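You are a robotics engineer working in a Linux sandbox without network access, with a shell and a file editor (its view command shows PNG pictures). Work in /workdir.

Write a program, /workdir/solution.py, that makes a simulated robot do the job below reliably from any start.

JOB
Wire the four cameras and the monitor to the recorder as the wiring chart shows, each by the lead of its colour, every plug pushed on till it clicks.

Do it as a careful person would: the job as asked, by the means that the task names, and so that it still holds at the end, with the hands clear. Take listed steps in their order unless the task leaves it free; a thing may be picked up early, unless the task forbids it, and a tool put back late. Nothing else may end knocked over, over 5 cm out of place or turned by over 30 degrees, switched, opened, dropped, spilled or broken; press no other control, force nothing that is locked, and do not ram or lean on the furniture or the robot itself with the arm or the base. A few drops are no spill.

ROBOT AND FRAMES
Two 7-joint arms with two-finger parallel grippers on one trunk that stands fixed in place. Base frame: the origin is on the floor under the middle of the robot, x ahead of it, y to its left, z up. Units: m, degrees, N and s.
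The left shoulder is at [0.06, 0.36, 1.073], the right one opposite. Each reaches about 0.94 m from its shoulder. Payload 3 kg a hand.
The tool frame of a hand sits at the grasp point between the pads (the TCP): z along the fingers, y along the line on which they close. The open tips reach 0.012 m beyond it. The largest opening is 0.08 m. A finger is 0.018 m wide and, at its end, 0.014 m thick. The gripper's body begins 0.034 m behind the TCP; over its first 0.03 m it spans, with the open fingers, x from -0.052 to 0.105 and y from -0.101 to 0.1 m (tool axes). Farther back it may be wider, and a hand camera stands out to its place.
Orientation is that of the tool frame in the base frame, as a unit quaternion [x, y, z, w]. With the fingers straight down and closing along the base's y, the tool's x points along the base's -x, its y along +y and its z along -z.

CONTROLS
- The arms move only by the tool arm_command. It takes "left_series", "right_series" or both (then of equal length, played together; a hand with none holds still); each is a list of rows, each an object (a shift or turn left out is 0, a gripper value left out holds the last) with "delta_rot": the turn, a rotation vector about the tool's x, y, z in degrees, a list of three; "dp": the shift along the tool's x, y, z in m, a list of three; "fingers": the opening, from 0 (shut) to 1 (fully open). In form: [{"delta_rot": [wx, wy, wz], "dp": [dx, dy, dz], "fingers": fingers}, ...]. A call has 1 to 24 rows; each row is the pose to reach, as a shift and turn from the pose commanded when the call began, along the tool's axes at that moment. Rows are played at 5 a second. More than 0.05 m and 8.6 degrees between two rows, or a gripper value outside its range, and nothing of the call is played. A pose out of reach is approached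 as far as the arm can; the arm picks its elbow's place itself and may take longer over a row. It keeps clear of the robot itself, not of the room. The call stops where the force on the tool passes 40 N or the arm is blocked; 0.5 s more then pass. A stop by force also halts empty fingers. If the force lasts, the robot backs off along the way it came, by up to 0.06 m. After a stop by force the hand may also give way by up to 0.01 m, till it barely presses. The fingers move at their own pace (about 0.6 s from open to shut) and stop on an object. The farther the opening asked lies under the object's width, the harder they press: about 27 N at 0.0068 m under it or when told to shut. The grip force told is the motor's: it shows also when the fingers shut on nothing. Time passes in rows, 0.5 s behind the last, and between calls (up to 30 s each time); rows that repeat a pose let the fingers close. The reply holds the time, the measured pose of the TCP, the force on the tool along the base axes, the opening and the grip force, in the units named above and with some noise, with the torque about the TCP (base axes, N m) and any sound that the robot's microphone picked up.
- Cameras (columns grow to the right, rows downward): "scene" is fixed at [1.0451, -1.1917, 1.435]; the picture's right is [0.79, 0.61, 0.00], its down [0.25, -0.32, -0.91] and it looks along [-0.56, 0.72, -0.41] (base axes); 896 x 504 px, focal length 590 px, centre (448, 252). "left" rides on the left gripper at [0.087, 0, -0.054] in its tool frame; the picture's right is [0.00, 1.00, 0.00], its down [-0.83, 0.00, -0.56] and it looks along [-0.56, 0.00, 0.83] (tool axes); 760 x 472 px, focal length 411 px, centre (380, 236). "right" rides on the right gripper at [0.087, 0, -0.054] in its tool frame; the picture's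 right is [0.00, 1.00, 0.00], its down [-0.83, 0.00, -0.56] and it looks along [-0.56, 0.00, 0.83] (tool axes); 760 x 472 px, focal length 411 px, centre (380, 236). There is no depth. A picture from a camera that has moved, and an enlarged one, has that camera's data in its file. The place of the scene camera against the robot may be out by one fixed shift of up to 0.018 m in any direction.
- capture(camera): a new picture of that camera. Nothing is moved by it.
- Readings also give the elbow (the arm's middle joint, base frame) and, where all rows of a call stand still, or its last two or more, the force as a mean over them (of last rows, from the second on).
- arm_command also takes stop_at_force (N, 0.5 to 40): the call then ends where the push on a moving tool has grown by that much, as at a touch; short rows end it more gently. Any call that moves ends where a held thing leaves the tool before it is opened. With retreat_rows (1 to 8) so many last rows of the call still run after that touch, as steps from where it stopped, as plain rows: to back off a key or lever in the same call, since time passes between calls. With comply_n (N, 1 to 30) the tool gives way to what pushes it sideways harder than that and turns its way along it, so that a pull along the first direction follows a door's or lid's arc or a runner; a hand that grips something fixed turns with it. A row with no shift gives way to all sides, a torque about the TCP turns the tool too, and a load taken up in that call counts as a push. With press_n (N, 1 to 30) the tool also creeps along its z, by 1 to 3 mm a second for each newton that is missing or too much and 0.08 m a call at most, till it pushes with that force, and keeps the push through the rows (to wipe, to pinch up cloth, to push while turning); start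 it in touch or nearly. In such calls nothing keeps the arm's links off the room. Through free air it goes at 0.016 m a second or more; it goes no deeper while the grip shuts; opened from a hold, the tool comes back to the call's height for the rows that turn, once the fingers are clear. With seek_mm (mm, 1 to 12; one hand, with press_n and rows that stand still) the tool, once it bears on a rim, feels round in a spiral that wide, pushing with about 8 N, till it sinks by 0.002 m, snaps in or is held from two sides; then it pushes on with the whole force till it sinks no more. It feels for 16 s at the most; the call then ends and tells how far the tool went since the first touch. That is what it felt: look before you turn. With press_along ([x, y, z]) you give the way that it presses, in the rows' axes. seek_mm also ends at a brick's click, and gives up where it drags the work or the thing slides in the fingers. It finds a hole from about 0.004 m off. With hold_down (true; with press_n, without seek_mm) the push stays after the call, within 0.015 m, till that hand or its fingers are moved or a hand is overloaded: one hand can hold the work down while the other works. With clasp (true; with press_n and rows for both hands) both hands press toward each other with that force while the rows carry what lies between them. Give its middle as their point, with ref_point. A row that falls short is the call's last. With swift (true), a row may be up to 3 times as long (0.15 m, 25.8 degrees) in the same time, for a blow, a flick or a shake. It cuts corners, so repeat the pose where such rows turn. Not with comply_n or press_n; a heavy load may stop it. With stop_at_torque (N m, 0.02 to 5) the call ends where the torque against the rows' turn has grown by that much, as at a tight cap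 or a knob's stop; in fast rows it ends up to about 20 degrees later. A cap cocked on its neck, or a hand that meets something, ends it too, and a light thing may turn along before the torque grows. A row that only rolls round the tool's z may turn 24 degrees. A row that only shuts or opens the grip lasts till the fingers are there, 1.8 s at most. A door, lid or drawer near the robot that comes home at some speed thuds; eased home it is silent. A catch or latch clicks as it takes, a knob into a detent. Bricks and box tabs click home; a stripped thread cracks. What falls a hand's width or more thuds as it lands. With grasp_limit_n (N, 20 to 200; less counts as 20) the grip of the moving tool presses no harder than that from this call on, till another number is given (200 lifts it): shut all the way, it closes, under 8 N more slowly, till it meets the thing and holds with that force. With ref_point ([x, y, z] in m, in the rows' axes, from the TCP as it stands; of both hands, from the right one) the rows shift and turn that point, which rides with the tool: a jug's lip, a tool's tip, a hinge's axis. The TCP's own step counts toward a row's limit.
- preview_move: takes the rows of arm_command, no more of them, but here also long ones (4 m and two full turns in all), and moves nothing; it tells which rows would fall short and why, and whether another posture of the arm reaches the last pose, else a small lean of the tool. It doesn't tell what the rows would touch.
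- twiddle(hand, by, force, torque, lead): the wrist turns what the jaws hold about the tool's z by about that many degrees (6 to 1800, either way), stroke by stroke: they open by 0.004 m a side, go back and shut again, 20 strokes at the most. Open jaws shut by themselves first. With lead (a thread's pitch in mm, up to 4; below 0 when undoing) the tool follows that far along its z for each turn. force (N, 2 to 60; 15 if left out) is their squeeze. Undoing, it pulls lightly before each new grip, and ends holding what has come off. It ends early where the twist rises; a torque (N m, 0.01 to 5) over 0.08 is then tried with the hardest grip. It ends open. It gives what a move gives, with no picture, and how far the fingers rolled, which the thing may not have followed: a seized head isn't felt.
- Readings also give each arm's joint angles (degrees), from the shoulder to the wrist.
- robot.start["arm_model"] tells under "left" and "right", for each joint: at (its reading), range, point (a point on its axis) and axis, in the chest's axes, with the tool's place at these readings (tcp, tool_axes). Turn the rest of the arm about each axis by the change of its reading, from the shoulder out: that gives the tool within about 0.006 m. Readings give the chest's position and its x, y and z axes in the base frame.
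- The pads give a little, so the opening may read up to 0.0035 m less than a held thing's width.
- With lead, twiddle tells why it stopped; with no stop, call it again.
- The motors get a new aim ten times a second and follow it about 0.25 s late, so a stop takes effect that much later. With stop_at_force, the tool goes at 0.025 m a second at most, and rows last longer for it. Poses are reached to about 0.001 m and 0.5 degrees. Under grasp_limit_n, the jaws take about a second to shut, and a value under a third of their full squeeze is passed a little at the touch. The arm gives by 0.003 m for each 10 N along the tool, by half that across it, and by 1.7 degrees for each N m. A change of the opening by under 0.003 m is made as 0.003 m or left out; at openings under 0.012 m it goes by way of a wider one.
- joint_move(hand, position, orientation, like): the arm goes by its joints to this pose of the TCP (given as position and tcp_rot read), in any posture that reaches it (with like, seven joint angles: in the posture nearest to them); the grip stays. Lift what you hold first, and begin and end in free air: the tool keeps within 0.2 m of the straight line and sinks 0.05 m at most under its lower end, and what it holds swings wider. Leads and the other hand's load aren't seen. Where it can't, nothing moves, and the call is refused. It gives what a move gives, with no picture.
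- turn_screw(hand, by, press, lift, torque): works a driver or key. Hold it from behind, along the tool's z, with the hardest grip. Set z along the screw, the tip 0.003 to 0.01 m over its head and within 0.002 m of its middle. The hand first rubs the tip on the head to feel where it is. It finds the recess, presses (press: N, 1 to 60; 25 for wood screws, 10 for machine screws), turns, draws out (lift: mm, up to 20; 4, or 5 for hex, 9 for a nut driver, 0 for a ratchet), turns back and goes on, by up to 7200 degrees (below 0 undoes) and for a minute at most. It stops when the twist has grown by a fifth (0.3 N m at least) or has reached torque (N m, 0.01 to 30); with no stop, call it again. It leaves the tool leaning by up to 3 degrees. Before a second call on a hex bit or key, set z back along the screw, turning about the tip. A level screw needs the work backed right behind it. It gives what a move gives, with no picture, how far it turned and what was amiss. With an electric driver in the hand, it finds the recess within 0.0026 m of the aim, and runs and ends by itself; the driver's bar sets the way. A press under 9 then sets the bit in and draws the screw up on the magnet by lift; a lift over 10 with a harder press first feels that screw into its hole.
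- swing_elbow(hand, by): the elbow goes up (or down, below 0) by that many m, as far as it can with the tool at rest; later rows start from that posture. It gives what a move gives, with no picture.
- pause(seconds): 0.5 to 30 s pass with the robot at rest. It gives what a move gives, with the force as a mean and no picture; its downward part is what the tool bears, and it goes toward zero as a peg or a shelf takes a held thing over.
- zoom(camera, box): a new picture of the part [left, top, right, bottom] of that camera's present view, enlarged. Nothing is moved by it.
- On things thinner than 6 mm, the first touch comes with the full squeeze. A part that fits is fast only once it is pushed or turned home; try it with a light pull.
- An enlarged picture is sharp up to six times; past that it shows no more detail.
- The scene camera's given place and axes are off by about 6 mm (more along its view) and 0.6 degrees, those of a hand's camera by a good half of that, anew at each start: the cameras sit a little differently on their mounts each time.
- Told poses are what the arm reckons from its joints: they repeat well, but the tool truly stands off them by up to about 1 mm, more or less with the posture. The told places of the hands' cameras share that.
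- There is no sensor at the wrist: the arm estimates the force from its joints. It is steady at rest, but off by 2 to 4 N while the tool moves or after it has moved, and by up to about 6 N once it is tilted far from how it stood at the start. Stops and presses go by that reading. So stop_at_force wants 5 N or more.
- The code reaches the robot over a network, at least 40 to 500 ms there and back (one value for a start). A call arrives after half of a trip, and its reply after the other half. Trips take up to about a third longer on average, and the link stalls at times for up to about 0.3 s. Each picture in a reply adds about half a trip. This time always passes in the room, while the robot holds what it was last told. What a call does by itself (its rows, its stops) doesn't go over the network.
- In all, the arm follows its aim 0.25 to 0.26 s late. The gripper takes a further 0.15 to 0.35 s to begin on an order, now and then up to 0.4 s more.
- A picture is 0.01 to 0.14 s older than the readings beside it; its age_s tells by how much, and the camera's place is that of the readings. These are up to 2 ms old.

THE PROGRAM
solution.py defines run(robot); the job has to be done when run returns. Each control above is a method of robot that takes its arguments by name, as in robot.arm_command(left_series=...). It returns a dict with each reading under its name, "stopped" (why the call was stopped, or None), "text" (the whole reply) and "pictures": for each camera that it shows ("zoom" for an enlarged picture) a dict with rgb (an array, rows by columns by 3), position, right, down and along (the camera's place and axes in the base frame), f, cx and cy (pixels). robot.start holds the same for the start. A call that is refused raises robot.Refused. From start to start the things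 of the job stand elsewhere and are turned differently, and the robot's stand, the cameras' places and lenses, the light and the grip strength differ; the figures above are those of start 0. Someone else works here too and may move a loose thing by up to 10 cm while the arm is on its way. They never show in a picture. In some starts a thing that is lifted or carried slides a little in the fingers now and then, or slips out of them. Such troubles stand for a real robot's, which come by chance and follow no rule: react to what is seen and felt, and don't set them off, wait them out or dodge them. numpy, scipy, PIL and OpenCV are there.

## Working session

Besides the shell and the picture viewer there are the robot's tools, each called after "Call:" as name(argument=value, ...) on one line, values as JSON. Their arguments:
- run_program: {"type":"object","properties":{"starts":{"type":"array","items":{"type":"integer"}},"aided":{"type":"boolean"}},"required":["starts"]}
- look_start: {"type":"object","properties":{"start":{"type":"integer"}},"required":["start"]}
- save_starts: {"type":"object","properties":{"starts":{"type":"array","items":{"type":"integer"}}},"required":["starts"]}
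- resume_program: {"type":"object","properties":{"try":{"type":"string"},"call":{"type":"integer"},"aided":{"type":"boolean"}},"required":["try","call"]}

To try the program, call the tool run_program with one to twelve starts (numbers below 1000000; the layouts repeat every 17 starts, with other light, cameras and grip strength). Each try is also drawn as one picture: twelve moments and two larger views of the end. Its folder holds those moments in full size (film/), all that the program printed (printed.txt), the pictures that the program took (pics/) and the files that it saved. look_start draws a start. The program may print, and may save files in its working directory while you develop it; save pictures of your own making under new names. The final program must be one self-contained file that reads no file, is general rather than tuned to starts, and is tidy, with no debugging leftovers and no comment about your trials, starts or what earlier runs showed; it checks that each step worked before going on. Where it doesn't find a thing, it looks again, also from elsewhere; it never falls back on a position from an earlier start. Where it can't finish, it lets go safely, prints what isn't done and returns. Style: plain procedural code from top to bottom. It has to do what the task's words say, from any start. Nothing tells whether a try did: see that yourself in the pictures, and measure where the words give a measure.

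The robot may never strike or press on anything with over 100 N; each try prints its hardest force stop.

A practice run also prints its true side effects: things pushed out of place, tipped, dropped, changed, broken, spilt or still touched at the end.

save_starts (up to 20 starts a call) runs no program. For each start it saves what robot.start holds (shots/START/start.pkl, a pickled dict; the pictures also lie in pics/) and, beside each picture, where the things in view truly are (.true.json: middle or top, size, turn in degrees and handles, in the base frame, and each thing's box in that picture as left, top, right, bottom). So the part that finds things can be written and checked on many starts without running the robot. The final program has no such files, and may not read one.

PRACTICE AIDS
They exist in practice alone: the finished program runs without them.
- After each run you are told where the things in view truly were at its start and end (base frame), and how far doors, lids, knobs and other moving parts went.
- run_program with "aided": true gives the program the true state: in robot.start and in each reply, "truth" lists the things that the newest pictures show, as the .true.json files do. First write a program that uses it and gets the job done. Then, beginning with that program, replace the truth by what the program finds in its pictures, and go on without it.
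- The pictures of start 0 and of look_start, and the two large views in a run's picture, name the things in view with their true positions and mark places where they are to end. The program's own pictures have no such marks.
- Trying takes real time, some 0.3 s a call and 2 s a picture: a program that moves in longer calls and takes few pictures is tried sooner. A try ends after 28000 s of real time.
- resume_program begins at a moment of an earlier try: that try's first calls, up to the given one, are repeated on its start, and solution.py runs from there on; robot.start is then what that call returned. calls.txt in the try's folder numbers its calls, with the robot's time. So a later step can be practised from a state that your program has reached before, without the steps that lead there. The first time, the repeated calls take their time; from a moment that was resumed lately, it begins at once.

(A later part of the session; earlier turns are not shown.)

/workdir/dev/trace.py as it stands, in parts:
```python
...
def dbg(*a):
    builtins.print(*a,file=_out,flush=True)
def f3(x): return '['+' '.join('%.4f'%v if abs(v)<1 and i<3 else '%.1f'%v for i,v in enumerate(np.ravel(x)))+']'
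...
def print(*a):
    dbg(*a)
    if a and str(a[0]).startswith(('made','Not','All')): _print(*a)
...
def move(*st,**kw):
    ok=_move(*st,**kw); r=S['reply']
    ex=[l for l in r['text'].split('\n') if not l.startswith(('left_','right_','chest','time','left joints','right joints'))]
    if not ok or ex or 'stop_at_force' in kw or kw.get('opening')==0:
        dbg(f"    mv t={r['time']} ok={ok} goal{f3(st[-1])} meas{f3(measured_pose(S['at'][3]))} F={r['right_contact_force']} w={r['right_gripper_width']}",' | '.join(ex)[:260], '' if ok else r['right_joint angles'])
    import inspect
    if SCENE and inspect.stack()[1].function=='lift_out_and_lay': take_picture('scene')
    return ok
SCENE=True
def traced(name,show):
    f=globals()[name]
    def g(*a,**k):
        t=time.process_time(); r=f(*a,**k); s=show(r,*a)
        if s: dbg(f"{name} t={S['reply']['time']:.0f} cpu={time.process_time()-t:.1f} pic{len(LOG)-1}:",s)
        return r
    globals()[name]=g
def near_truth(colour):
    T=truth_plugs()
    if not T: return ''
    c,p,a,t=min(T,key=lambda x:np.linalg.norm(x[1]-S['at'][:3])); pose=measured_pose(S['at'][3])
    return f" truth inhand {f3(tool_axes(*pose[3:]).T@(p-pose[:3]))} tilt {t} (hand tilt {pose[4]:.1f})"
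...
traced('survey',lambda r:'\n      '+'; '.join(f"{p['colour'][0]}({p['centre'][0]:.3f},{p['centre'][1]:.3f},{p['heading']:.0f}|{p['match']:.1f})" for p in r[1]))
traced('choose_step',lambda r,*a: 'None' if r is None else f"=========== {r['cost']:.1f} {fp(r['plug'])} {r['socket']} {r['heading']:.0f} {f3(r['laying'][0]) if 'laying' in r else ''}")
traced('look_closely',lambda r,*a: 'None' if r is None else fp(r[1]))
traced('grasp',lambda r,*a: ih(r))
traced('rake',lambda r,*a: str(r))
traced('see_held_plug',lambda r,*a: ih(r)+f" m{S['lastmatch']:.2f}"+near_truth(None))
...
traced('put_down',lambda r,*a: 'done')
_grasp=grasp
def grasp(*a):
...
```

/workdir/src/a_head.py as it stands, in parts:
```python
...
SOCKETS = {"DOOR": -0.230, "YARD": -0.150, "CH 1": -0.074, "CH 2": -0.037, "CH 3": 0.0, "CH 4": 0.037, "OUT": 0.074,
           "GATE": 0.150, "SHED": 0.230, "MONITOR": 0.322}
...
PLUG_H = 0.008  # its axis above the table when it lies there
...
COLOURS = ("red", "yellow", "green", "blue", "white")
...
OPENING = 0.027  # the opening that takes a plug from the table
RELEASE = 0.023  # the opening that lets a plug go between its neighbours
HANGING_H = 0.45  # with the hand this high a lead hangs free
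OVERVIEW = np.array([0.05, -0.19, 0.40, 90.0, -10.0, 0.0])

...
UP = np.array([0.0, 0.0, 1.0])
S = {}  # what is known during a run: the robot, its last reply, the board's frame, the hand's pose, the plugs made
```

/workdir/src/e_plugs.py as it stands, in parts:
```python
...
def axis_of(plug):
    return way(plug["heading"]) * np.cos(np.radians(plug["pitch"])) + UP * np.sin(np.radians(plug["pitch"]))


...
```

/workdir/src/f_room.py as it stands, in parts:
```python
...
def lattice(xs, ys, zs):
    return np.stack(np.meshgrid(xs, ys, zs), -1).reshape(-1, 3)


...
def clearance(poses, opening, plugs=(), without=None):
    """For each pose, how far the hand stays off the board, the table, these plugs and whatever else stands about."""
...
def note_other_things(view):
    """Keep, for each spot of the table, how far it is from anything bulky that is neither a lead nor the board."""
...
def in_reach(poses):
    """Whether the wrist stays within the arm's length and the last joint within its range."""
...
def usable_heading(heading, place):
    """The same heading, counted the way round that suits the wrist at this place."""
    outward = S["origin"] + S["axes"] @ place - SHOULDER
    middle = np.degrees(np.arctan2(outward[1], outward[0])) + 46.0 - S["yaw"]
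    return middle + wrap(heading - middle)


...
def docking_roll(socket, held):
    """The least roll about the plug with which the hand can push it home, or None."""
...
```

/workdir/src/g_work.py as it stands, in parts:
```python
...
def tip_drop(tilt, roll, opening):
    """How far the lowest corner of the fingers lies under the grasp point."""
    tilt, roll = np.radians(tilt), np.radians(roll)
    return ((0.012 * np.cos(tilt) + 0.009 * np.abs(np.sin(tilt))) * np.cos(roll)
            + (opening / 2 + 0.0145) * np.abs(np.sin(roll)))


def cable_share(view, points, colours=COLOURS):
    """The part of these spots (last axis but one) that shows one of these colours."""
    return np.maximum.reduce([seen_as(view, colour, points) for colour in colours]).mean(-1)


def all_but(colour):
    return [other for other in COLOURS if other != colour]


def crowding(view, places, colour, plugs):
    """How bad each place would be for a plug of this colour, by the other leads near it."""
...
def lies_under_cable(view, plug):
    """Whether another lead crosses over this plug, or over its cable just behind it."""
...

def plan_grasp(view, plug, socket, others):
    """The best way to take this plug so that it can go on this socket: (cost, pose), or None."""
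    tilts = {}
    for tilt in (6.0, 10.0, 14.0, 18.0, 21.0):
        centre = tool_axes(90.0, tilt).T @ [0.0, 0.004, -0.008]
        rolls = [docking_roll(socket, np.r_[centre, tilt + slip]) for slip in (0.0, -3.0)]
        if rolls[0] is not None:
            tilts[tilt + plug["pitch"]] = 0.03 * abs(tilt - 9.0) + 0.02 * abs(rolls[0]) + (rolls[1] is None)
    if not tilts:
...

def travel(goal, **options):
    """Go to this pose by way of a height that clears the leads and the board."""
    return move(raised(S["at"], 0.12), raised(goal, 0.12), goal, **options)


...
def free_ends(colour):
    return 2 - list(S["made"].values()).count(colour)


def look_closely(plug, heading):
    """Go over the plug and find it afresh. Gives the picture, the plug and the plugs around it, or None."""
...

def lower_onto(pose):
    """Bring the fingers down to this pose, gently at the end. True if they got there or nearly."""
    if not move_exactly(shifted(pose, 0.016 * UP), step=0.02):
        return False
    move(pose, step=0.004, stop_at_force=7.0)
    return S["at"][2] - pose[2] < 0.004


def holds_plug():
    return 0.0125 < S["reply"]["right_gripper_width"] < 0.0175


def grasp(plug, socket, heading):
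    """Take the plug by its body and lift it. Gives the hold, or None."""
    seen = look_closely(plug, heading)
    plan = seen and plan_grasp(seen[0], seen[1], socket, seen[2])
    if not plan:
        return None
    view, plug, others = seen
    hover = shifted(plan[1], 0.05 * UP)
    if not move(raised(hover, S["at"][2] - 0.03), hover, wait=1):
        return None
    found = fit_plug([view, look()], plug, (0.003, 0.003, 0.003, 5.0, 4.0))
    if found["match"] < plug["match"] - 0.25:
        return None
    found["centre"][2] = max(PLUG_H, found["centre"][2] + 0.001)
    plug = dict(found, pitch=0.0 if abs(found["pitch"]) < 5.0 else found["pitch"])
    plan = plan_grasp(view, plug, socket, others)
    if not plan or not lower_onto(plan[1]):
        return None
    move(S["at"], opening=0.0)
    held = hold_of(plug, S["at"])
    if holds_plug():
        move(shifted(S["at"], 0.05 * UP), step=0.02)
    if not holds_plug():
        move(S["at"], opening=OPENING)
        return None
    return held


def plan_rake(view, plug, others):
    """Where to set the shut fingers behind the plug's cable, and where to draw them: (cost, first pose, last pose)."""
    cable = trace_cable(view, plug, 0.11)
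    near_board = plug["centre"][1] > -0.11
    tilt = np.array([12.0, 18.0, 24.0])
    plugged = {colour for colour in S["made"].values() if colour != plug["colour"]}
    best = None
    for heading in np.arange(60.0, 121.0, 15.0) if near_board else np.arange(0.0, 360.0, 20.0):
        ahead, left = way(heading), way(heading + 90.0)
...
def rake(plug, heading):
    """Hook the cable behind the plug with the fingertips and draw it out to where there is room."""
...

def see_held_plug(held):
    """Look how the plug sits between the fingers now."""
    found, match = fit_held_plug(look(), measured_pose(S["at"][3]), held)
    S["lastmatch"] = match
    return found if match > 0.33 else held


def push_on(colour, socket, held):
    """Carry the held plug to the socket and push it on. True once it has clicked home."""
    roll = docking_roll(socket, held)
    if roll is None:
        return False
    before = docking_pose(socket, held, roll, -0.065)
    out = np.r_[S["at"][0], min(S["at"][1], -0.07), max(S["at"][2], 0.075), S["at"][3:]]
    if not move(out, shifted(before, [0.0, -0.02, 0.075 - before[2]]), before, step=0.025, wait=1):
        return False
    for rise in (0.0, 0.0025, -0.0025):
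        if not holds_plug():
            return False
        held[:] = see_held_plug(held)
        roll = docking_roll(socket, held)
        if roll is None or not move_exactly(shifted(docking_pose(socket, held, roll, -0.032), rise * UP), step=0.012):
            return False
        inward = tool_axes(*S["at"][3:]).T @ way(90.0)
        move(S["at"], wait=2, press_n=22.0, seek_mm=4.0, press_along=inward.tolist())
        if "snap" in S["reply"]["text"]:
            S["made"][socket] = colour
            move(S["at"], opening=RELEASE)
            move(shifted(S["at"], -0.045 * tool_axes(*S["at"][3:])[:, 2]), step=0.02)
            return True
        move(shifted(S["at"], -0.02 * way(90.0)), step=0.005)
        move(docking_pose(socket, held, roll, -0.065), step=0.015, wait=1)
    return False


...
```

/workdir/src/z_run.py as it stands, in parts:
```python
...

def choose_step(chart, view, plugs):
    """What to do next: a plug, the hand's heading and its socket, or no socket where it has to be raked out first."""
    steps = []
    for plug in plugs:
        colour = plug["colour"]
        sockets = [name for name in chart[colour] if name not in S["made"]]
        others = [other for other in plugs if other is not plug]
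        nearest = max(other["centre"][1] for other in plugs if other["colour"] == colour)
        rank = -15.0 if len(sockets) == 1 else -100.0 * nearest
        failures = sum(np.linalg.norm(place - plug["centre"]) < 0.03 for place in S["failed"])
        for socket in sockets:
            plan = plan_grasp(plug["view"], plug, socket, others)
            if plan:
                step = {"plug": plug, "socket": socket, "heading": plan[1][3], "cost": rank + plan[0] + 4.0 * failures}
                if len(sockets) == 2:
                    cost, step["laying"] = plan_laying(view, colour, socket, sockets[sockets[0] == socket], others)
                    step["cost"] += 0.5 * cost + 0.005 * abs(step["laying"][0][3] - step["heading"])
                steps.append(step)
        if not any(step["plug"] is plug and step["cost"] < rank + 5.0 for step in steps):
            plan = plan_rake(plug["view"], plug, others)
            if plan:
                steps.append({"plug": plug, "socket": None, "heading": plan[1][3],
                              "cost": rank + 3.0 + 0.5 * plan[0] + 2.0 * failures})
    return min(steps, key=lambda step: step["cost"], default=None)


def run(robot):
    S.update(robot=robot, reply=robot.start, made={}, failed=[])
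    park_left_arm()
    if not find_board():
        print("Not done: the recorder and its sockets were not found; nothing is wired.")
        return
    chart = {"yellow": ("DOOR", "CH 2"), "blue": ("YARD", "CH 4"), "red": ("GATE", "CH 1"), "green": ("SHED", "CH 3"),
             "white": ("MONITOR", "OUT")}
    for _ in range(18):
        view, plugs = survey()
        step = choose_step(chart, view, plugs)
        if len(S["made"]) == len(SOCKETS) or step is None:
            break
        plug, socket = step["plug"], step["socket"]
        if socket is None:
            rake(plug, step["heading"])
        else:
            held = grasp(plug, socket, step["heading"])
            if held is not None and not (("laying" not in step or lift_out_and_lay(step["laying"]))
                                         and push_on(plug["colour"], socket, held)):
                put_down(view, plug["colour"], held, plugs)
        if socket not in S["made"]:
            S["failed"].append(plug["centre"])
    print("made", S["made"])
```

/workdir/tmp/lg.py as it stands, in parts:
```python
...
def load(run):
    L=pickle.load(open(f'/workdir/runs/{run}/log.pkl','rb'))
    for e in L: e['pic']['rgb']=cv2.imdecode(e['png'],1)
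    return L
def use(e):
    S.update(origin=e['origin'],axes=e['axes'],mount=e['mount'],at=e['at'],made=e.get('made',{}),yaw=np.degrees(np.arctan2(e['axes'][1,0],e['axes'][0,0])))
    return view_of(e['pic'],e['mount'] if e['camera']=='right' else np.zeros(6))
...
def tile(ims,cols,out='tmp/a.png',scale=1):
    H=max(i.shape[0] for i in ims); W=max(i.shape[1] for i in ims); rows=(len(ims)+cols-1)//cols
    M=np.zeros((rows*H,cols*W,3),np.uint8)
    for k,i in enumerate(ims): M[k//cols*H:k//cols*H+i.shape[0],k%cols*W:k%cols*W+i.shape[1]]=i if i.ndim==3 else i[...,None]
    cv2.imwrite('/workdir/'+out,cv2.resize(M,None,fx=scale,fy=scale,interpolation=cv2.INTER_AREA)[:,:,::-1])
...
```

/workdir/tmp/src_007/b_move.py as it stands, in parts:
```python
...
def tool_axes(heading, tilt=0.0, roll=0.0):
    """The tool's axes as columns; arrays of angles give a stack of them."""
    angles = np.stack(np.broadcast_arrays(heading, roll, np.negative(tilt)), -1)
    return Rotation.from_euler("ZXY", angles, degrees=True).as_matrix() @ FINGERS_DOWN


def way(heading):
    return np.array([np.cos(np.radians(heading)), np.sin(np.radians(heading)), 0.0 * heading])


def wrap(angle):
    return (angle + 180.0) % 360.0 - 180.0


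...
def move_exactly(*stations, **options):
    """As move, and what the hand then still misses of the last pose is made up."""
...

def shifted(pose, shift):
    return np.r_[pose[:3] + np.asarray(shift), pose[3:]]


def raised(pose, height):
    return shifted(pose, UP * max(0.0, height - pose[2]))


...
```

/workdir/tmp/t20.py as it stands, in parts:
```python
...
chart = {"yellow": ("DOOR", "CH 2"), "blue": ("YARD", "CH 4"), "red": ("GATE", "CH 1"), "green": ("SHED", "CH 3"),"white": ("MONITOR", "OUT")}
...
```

```bash
cd /workdir && cp -r src tmp/src_008 && python - <<'E'
import re
p='src/a_head.py'; s=open(p).read()
s=s.replace('''HANGING_H = 0.45  # with the hand this high a lead hangs free
''','''LEAD = 0.405  # from the hand to the far tip of a lead that hangs from it
HANGS_BEHIND = 0.045  # how far behind the hand it hangs
HANGING_H = 0.445  # with the hand this high it swings clear of what lies on the table
''')
open(p,'w').write(s)

p='src/b_move.py'; s=open(p).read()
s=s.replace('''def shifted(pose, shift):''','''def glide(goal):
    """Carry a hanging lead to this pose. The speed changes over one period of its swing, so it comes to rest."""
    ends = np.array([shifted(pose, -HANGS_BEHIND * way(pose[3])) for pose in (S["at"], goal)])
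    rows = max(np.linalg.norm(ends[1, :3] - ends[0, :3]) / 0.025, abs(goal[3] - S["at"][3]) / 7.0, 1.0)
    parts = int(np.ceil(rows / 17))
    shares = np.cumsum(np.convolve(np.ones(int(np.ceil(rows / parts))), np.ones(6)))
    for part in range(parts):
        poses = ends[0] + (part + shares[:, None] / shares[-1]) / parts * (ends[1] - ends[0])
        if not move(*[shifted(pose, HANGS_BEHIND * way(pose[3])) for pose in poses]):
            return False
    return True


def shifted(pose, shift):''')
open(p,'w').write(s)

p='src/g_work.py'; s=open(p).read()
a=s.index('def plan_grasp'); b=s.index('def travel')
s=s[:a]+'''def grasp_tilts(socket):
    """The tilts of the hand with which a plug can be taken for this socket, each with its cost."""
    tilts = {}
    for tilt in (6.0, 10.0, 14.0, 18.0, 21.0):
        centre = tool_axes(90.0, tilt).T @ [0.0, 0.004, -0.008]
        rolls = [docking_roll(socket, np.r_[centre, tilt + slip]) for slip in (0.0, -3.0)]
        if rolls[0] is not None:
            tilts[tilt] = 0.03 * abs(tilt - 9.0) + 0.02 * abs(rolls[0]) + (rolls[1] is None)
    return tilts


def plan_grasp(view, plug, tilts, others):
    """The best way to take this plug with one of these tilts: (cost, pose, opening), or None.

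    The hand may be turned against the plug, which the closing fingers then bring into line.
    """
    shift, tilt, roll = [x.ravel() for x in np.meshgrid([-0.002, -0.006, 0.002], list(tilts), [0.0, -7.0, 7.0])]
    middle = plug["centre"] + shift[:, None] * axis_of(plug)
    basic = (np.array([tilts[t] for t in tilt]) + 80.0 * np.abs(shift + 0.002) + 0.08 * np.abs(roll)
             + 9.0 * lies_under_cable(view, plug))
    tilt, best = tilt + plug["pitch"], None
    for turn in (0.0, -9.0, 9.0, -18.0, 18.0, -30.0, 30.0, -42.0, 42.0) if tilts else ():
        if best and best[0] < basic.min() + 0.06 * abs(turn):
            break
        heading = usable_heading(plug["heading"] + turn, plug["centre"])
        opening = max(OPENING, (0.024 + 0.018 * way(abs(turn))[1]) / way(turn)[0])

        def beside(near, far, colours):
            band = lattice(np.arange(-0.011, 0.012, 0.002), np.r_[near:far:0.002, -near:-far:-0.002], [0.003])
            return cable_share(view, middle[:, None] * [1, 1, 0] + band @ [way(heading), way(heading + 90.0), UP], colours)

        close = beside(0.009, opening / 2 + 0.0025, all_but(plug["colour"]))
        far = beside(opening / 2 + 0.0035, opening / 2 + 0.0165, COLOURS)
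        over_cables = np.maximum(close, far) > 0.015
        height = np.maximum(plug["centre"][2] - 0.0065, 0.0042 * over_cables) + tip_drop(tilt, roll, opening)
        poses = np.c_[middle[:, :2], height, heading + 0 * tilt, tilt, roll]
        finger_axis = tool_axes(heading, tilt, roll)[:, :, 2]
        poses[:, :2] -= finger_axis[:, :2] * ((middle[:, 2] - height) / finger_axis[:, 2])[:, None]
        room = clearance(poses, opening, others)
        cost = (basic + 0.06 * abs(turn) + 0.004 * abs(turn * roll) + 8.0 * close + 3.0 * far
                + over_cables * (1.0 + 0.05 * tilt + 3.0 * (roll != 0)) + 200.0 * np.maximum(0.007 - room, 0.0))
        cost[(room < 0.003) | ~in_reach(poses) | ~in_reach(poses + [0, 0, 0.06, 0, 0, 0])] = np.inf
        if cost.min() < (best[0] if best else np.inf):
            best = cost.min(), poses[cost.argmin()], opening
    return best


'''+s[b:]
s=s.replace('''    plan = seen and plan_grasp(seen[0], seen[1], socket, seen[2])
''','''    tilts = grasp_tilts(socket)
    plan = seen and plan_grasp(seen[0], seen[1], tilts, seen[2])
''')
s=s.replace('''    plan = plan_grasp(view, plug, socket, others)
    if not plan or not lower_onto(plan[1]):''','''    plan = plan_grasp(view, plug, tilts, others)
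    if not plan or not lower_onto(plan[1], plan[2]):''')
s=s.replace('''def lower_onto(pose):''','''def lower_onto(pose, opening):''').replace('''shifted(pose, 0.016 * UP), step=0.02):
        return False
    move(pose, step=0.004''','''shifted(pose, 0.016 * UP), step=0.02, opening=opening):
        return False
    move(pose, step=0.004''')
s=s.replace('''    if not move(raised(hover, S["at"][2] - 0.03), hover, wait=1):''','''    if not move(raised(hover, S["at"][2] - 0.03), hover, opening=plan[2], wait=1):''')
s=s.replace('''        move(shifted(S["at"], 0.05 * UP), step=0.02)
    if not holds_plug():''','''        move(shifted(S["at"], 0.05 * UP - 0.01 * way(S["at"][3])), step=0.02)
    if not holds_plug():''')
a=s.index('def plan_rake'); b=s.index('def see_held_plug')
s=s[:a]+'''def plan_push(view, plug, others):
    """How to push the plug sideways to where it can be taken: (cost, first pose, last pose), or None."""
    lengths = np.arange(0.02, 0.125, 0.005)
    along, share = [x.ravel() for x in np.meshgrid(np.arange(-0.12, 0.026, 0.003), np.linspace(0.0, 1.0, 30))]
    loose = [colour for colour in all_but(plug["colour"]) if free_ends(colour) == 2]
    best = None
    for side in (90.0, -90.0, 75.0, -75.0, 105.0, -105.0):
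        course = plug["heading"] + side
        places = plug["centre"] + lengths[:, None] * way(course)
        heading = usable_heading(course - np.sign(side) * 80.0, plug["centre"])
        takes = np.c_[places[:, :2], np.tile([0.016, heading, 14.0, 0.0], (len(places), 1))]
        reach = (lengths[:, None] + 0.008) * np.interp(along, [-0.12, -0.03], [0.4, 1.0])
        swept = plug["centre"] + along[:, None] * way(plug["heading"]) + (reach * share)[..., None] * way(course)
        swept[..., 2] = 0.003
        worth = (crowding(view, places, plug["colour"], others) + 15.0 * lengths + 0.02 * abs(abs(side) - 90.0)
                 + (lengths + 0.008) * (500.0 * cable_share(view, swept, loose) if loose else 0.0)
                 + (lengths + 0.008) * 500.0 * cable_share(view, swept, all_but(plug["colour"]))
                 + 500.0 * np.clip(0.010 - clearance(takes, OPENING, others), 0.0, 0.01)
                 + 200.0 * np.maximum(places[:, 1] + 0.095, 0.0) + 200.0 * np.maximum(-0.24 - places[:, 1], 0.0))
        length = lengths[worth.argmin()]
        # The back of the fingers pushes when the hand faces against the course, their front when it faces along it.
        facing, tilt, shift = [x.ravel() for x in np.meshgrid([180.0, 0.0], [0.0, 12.0, 24.0], [-0.008, -0.018])]
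        lean = np.where(facing, 1.0, -1.0) * tilt
        height = 0.0045 + tip_drop(tilt, 0.0, 0.0)
        gap = 0.004 + (0.017 + (height - PLUG_H) * way(-lean)[1]) / way(tilt)[0] + 0.014 * abs(way(side)[0])
        spots = plug["centre"] + shift[:, None] * way(plug["heading"]) - gap[:, None] * way(course)
        first = np.c_[spots[:, :2], height, usable_heading(course + facing, plug["centre"]), tilt, 0 * tilt]
        last = first + np.r_[(length + 0.004) * way(course), 0, 0, 0]
        above = first - np.c_[0.03 * tool_axes(*first[:, 3:].T)[:, :, 2], np.zeros((len(first), 3))]
        room = np.minimum.reduce([clearance(first, 0.0, others), clearance(above, 0.0),
                                  clearance((first + last) / 2, 0.0), clearance(last, 0.0)])
        under = lattice(np.arange(-0.012, 0.008, 0.002), np.arange(-0.016, 0.017, 0.002), [0.003])
        cost = (worth.min() + 0.03 * np.abs(lean - 6.0) + 5.0 * (lean < 0) + 50.0 * np.abs(shift + 0.008)
                + 200.0 * np.maximum(0.005 - room, 0.0) + 10.0 * cable_share(
                    view, spots[:, None] * [1, 1, 0] + under @ [way(course), way(course + 90.0), UP], all_but(plug["colour"])))
        cost[(room < 0.001) | ~in_reach(first) | ~in_reach(last)] = np.inf
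        if cost.min() < (best[0] if best else np.inf):
            best = cost.min(), first[cost.argmin()], last[cost.argmin()]
    return best


def push_aside(plug, heading):
    """Set the shut fingers beside the plug and push it to where there is room to take it."""
    seen = look_closely(plug, heading)
    plan = seen and plan_push(*seen)
    if not plan:
        return False
    _, first, last = plan
    finger_axis = tool_axes(*first[3:])[:, 2]
    above = shifted(first, -0.07 * finger_axis)
    if not (move(raised(above, 0.12), above, opening=0.0)
            and move_exactly(shifted(first, -0.016 * finger_axis), step=0.02)):
        return False
    move(first, step=0.004, stop_at_force=7.0)
    if S["reply"]["stopped"]:
        move(shifted(S["at"], 0.0005 * UP))
    move(np.r_[last[:2], S["at"][2:]], step=0.01)
    off = shifted(S["at"], 0.008 * (first - last)[:3] / np.linalg.norm(first - last))
    move(off, shifted(off, 0.06 * UP), step=0.02)
    return True


# ---------------------------------------------------------------------------------------------------------- carrying

def plan_laying(view, colour, socket, twin_socket, plugs):
    """Where to lay the lead's other plug on the way to this socket: (cost, the hand's poses).

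    The hand comes down along an arc that keeps the cable taut, so the plug lies down pointing away from it.
    """
    goal, side = np.array([SOCKETS[socket], -0.09, 0.0]), np.sign(SOCKETS[twin_socket] - SOCKETS[socket])
    places = lattice(goal[0] + side * np.arange(0.24, 0.37, 0.02), np.arange(-0.23, -0.115, 0.01), [0.0])
    span = np.linalg.norm(goal - places, axis=1)
    inward = (goal - places) / span[:, None]
    heading = usable_heading(np.degrees(np.arctan2(inward[:, 1], inward[:, 0])), goal)
    landing = places - 0.045 * inward
    hanging = np.c_[landing + HANGS_BEHIND * inward + HANGING_H * UP, heading, 10.0 + 0 * span, 0 * span]
    cost = (crowding(view, places, colour, plugs) + 0.5 * crowding(view, landing, colour, plugs) + 20.0 * ~in_reach(hanging)
            + 60.0 * np.maximum(-0.22 - landing[:, 0], 0.0) + 60.0 * np.maximum(landing[:, 0] - 0.34, 0.0)
            + 5.0 * np.abs(landing[:, 1] + 0.17) + 30.0 * np.maximum(-0.22 - landing[:, 1], 0.0) + 4.0 * np.abs(span - 0.32))
    k = cost.argmin()
    S["extra"] = places[k]
    arc = [shifted(hanging[k], run * inward[k] + UP * (np.sqrt(LEAD ** 2 - run ** 2) + 0.005 - HANGING_H))
           for run in np.linspace(0.02, span[k], 10)]
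    return cost[k], [hanging[k]] + arc


def lift_out_and_lay(poses):
    """Lift the whole lead out from among the others and lay it back on top of them. True if it is still held."""
    places = lattice(np.arange(-0.24, 0.37, 0.02), np.arange(-0.19, -0.12, 0.02), [HANGING_H])
    tops = np.c_[places, np.tile([S["at"][3], 10.0, 0.0], (len(places), 1))]
    top = tops[(np.linalg.norm(places[:, :2] - S["at"][:2], axis=1) + ~in_reach(tops)).argmin()]
    slowly = [np.r_[top[:2], height, top[3:]] for height in np.r_[0.31:0.38:0.01, 0.38:0.422:0.0035, 0.43, HANGING_H]]
    return (move(np.r_[top[:2], 0.2, top[3:]], np.r_[top[:2], 0.3, top[3:]], step=0.022) and holds_plug()
            and move(*slowly) and holds_plug() and glide(poses[0]) and holds_plug()
            and move(*poses[1:], step=0.02) and holds_plug())


'''+s[b:]
s=s.replace('''    out = np.r_[S["at"][0], min(S["at"][1], -0.07), max(S["at"][2], 0.075), S["at"][3:]]
''','''    out = np.r_[S["at"][0], min(S["at"][1], -0.07), max(S["at"][2], 0.06), S["at"][3:]]
''')
open(p,'w').write(s)

p='src/z_run.py'; s=open(p).read()
a=s.index('def choose_step'); b=s.index('def run')
s=s[:a]+'''def choose_step(chart, view, plugs):
    """What to do next: a plug, the hand's heading and its socket, or no socket where it has to be pushed out first."""
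    steps, tilts = [], {socket: grasp_tilts(socket) for socket in SOCKETS if socket not in S["made"]}
    for plug in plugs:
        colour = plug["colour"]
        sockets = [name for name in chart[colour] if name not in S["made"]]
        others = [other for other in plugs if other is not plug]
        nearest = max(other["centre"][1] for other in plugs if other["colour"] == colour)
        rank = -15.0 if len(sockets) == 1 else -60.0 * nearest
        failures = sum(np.linalg.norm(place - plug["centre"]) < 0.03 for place in S["failed"])
        for socket in sockets:
            plan = plan_grasp(plug["view"], plug, tilts[socket], others)
            if plan:
                step = {"plug": plug, "socket": socket, "heading": plan[1][3], "cost": rank + plan[0] + 4.0 * failures}
                if len(sockets) == 2:
                    cost, step["laying"] = plan_laying(view, colour, socket, sockets[sockets[0] == socket], others)
                    step["cost"] += 0.4 * cost + 0.004 * abs(step["laying"][0][3] - step["heading"])
                steps.append(step)
        if not any(step["plug"] is plug and step["cost"] < rank + 5.0 for step in steps):
            plan = plan_push(plug["view"], plug, others)
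            if plan:
                steps.append({"plug": plug, "socket": None, "heading": plan[1][3],
                              "cost": rank + 4.0 + plan[0] + 2.0 * failures})
    S["steps"] = steps
    return min(steps, key=lambda step: step["cost"], default=None)


'''+s[b:]
s=s.replace('rake(plug, step["heading"])','push_aside(plug, step["heading"])').replace('range(18)','range(20)')
open(p,'w').write(s)

p='dev/trace.py'; s=open(p).read()
s=s.replace("traced('rake',lambda r,*a: str(r))","traced('push_aside',lambda r,*a: str(r))")
s=s.replace('''{f3(r['laying'][0]) if 'laying' in r else ''}")''','''{f3(r['laying'][0]) if 'laying' in r else ''}\\n      alt "+' '.join(f"{q['plug']['colour'][0]}{q['plug']['centre'][0]:.2f}>{q['socket']}:{q['cost']:.1f}" for q in sorted(S['steps'],key=lambda q:q['cost'])[:6]))''')
s=s.replace('''_grasp=grasp''','''import inspect
_pg=plan_grasp
def plan_grasp(v,p,t,o):
    r=_pg(v,p,t,o)
    if inspect.stack()[1].function=='grasp': dbg('    plan',r and f"{r[0]:.1f} {f3(r[1])} turn {wrap(r[1][3]-p['heading']):.0f} open {r[2]:.3f}")
    return r
_pp=plan_push
def plan_push(v,p,o):
    r=_pp(v,p,o)
    if inspect.stack()[1].function=='push_aside': dbg('    push plan',r and f"{r[0]:.1f} {f3(r[1])} -> {f3(r[2])}")
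    return r
_lo=lift_out_and_lay
def lift_out_and_lay(poses):
    d=way(poses[0][3]); dbg('    lay at',f3(poses[0][:3]*[1,1,0]-HANGS_BEHIND*d+0.045*d)); return _lo(poses)
_grasp=grasp''')
open(p,'w').write(s)
E
cat tmp/t20.py; ./mk.sh dev/log.py dev/trace.py
```

```text
exec(open('/workdir/tmp/lg.py').read())
import time
chart = {"yellow": ("DOOR", "CH 2"), "blue": ("YARD", "CH 4"), "red": ("GATE", "CH 1"), "green": ("SHED", "CH 3"),"white": ("MONITOR", "OUT")}
for run in sys.argv[1:]:
    L=load(run); n=0
    for k,e in enumerate(L):
        if 'see_held' in e['tag'] and n<2:
            v=use(e); pr=e['fits'][-1][0]; t=time.time(); h=hold_of(pr,e['at']); print(h,fit_held_plug(v,e['at'],h),time.time()-t); n+=1
        if 'survey' in e['tag'] and e['at'][2]>0.35 and k<35:
            v=use(e); S['failed']=[]; note_other_things(v); m=dict(S['made']); drop_missing_plugs(v)
            plugs=[dict(r,view=v) for _,r,_ in e['fits'] if r['match']>0.45]
            t=time.time(); r=choose_step(chart,v,plugs)
            print(k,m==S['made'],[p['colour'] for p in plugs if lies_under_cable(v,p)],round(r['cost'],1),r['plug']['colour'],r['plug']['centre'].round(3),r['socket'],round(r['heading']),r['laying'][0].round(2) if 'laying' in r else '',round(time.time()-t,1))
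```

```bash
cd /workdir && cat > tmp/t20.py <<'E'
exec(open('/workdir/tmp/lg.py').read())
import time
chart = {"yellow": ("DOOR", "CH 2"), "blue": ("YARD", "CH 4"), "red": ("GATE", "CH 1"), "green": ("SHED", "CH 3"),"white": ("MONITOR", "OUT")}
for arg in sys.argv[1:]:
    run,*ks=arg.split(':'); L=load(run); first=True
    for k,e in enumerate(L):
        if 'survey' in e['tag'] and e['at'][2]>0.35 and (str(k) in ks or (not ks and first)):
            first=False
            v=use(e); S['failed']=[]; note_other_things(v)
            plugs=[dict(r,view=v) for _,r,_ in e['fits'] if r['match']>0.45]
            t=time.time(); r=choose_step(chart,v,plugs)
            print(run,k,'covered',[(p['colour'],p['centre'][0].round(2)) for p in plugs if lies_under_cable(v,p)],round(time.time()-t,1))
            print('   ',' '.join(f"{q['plug']['colour'][0]}({q['plug']['centre'][0]:.2f},{q['plug']['centre'][1]:.3f})>{q['socket']}@{q['heading']:.0f}:{q['cost']:.1f}" for q in sorted(S['steps'],key=lambda q:q['cost'])[:7]))
            if r['socket'] is None: print('    push',[np.round(x,3) for x in plan_push(v,r['plug'],[p for p in plugs if p is not r['plug']])])
            elif 'laying' in r: print('    lay',r['laying'][0].round(3),r['laying'][-1].round(3))
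E
python tmp/t20.py 008_start23 008_start24 006_start20 006_start21
```

```text
008_start23 13 covered [] 1.8
    b(-0.24,-0.061)>YARD@138:8.7 b(0.18,-0.050)>None@93:8.8 b(-0.24,-0.061)>CH 4@138:8.9 b(0.18,-0.050)>CH 4@45:9.0 g(-0.26,-0.141)>SHED@178:9.4 b(0.18,-0.050)>YARD@45:9.6 b(-0.24,-0.061)>None@75:9.8
    lay [ 1.10000e-01 -2.00000e-01  4.45000e-01  1.57068e+02  1.00000e+01
  0.00000e+00] [-1.50000e-01 -9.00000e-02  2.95000e-01  1.57068e+02  1.00000e+01
  0.00000e+00]
008_start24 9 covered [] 1.8
    g(-0.20,-0.088)>SHED@172:6.8 g(-0.20,-0.088)>CH 3@172:7.1 g(0.22,-0.140)>SHED@-6:7.5 g(0.22,-0.140)>CH 3@-6:9.1 b(0.23,-0.040)>None@103:9.2 y(0.35,-0.164)>DOOR@-0:10.5 y(-0.07,-0.159)>DOOR@179:11.5
    lay [-0.13  -0.12   0.445  4.764 10.     0.   ] [ 0.23  -0.09   0.188  4.764 10.     0.   ]
```

Call:
run_program(starts=[23,24], aided=true)

```text
start 23: the program ran to its end; ended at 41 s after 20 calls; force stops 0; side effects: none; picture: runs/009_start23/film.png
truly, at the start (base frame, m): yellow patch lead middle [0.589, 0.002, 0.743]; yellow patch plug middle [0.441, 0.151, 0.748], turned 31.0 degrees; yellow patch plug middle [0.738, -0.146, 0.748], turned 32.0 degrees; blue patch lead middle [0.585, 0.159, 0.743]; blue patch plug middle [0.432, 0.304, 0.748], turned 32.0 degrees; blue patch plug middle [0.737, 0.015, 0.748], turned 33.0 degrees; red patch lead middle [0.599, -0.096, 0.743]; red patch plug middle [0.456, 0.057, 0.748], turned 31.0 degrees; red patch plug middle [0.742, -0.249, 0.748], turned 11.0 degrees; green patch lead middle [0.509, 0.109, 0.743]; green patch plug middle [0.363, 0.26, 0.748], turned 37.0 degrees; green patch plug middle [0.656, -0.041, 0.748], turned 37.0 degrees; white patch lead middle [0.509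, -0.004, 0.744]; white patch plug middle [0.346, 0.128, 0.748], turned 29.0 degrees; white patch plug middle [0.676, -0.131, 0.748], turned 23.0 degrees; red cap middle [0.847, -0.291, 0.747], turned 135.0 degrees
truly, at the end (base frame, m): yellow patch lead middle [0.589, 0.002, 0.743]; yellow patch plug middle [0.441, 0.151, 0.748], turned 31.0 degrees; yellow patch plug middle [0.738, -0.146, 0.748], turned 32.0 degrees; blue patch lead middle [0.585, 0.159, 0.743]; blue patch plug middle [0.432, 0.304, 0.748], turned 32.0 degrees; blue patch plug middle [0.737, 0.015, 0.748], turned 33.0 degrees; red patch lead middle [0.599, -0.096, 0.743]; red patch plug middle [0.456, 0.057, 0.748], turned 31.0 degrees; red patch plug middle [0.742, -0.249, 0.748], turned 11.0 degrees; green patch lead middle [0.509, 0.109, 0.743]; green patch plug middle [0.363, 0.26, 0.748], turned 37.0 degrees; green patch plug middle [0.656, -0.041, 0.748], turned 37.0 degrees; white patch lead middle [0.509, -0.004, 0.744]; white patch plug middle [0.346, 0.128, 0.748], turned 29.0 degrees; white patch plug middle [0.676, -0.131, 0.748], turned 23.0 degrees
Not done: the recorder and its sockets were not found; nothing is wired.

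start 24: the program ran to its end; ended at 473 s after 248 calls; force stops 0; side effects: none; picture: runs/009_start24/film.png
truly, at the start (base frame, m): yellow patch lead middle [0.672, -0.148, 0.743]; yellow patch plug middle [0.525, 0.002, 0.748], turned 31.0 degrees; yellow patch plug middle [0.818, -0.299, 0.748], turned 32.0 degrees; blue patch lead middle [0.676, 0.037, 0.743]; blue patch plug middle [0.537, 0.194, 0.748], turned 27.0 degrees; blue patch plug middle [0.815, -0.121, 0.748], turned 28.0 degrees; red patch lead middle [0.604, -0.17, 0.743]; red patch plug middle [0.457, -0.02, 0.748], turned 34.0 degrees; red patch plug middle [0.751, -0.32, 0.748], turned 35.0 degrees; green patch lead middle [0.611, -0.021, 0.743]; green patch plug middle [0.482, 0.144, 0.748], turned 30.0 degrees; green patch plug middle [0.74, -0.187, 0.748], turned 30.0 degrees; white patch lead middle [0.558, -0.068, 0.743]; white patch plug middle [0.698, -0.225, 0.748], turned 33.0 degrees
truly, at the end (base frame, m): yellow patch lead middle [0.511, 0.076, 0.753]; yellow patch plug middle [0.648, 0.084, 0.774], turned 138.0 degrees; yellow patch plug middle [0.511, 0.221, 0.773], turned 149.0 degrees; blue patch lead middle [0.68, 0.04, 0.743]; blue patch plug middle [0.551, 0.206, 0.748], turned 34.0 degrees; blue patch plug middle [0.815, -0.121, 0.748], turned 22.0 degrees; red patch lead middle [0.63, -0.038, 0.759]; red patch plug middle [0.621, 0.11, 0.774], turned 142.0 degrees; red patch plug middle [0.779, -0.048, 0.775], turned 18.0 degrees; green patch lead middle [0.672, -0.077, 0.753]; green patch plug middle [0.832, -0.102, 0.774], turned 124.0 degrees; green patch plug middle [0.673, 0.058, 0.773], turned 137.0 degrees; white patch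 lead middle [0.75, -0.149, 0.754]; white patch plug middle [0.726, 0.006, 0.774], turned 126.0 degrees; white patch plug middle [0.901, -0.17, 0.774], turned 136.0 degrees
made {'SHED': 'green', 'CH 3': 'green', 'DOOR': 'yellow', 'CH 2': 'yellow', 'MONITOR': 'white', 'OUT': 'white', 'CH 1': 'red', 'GATE': 'red'}
```

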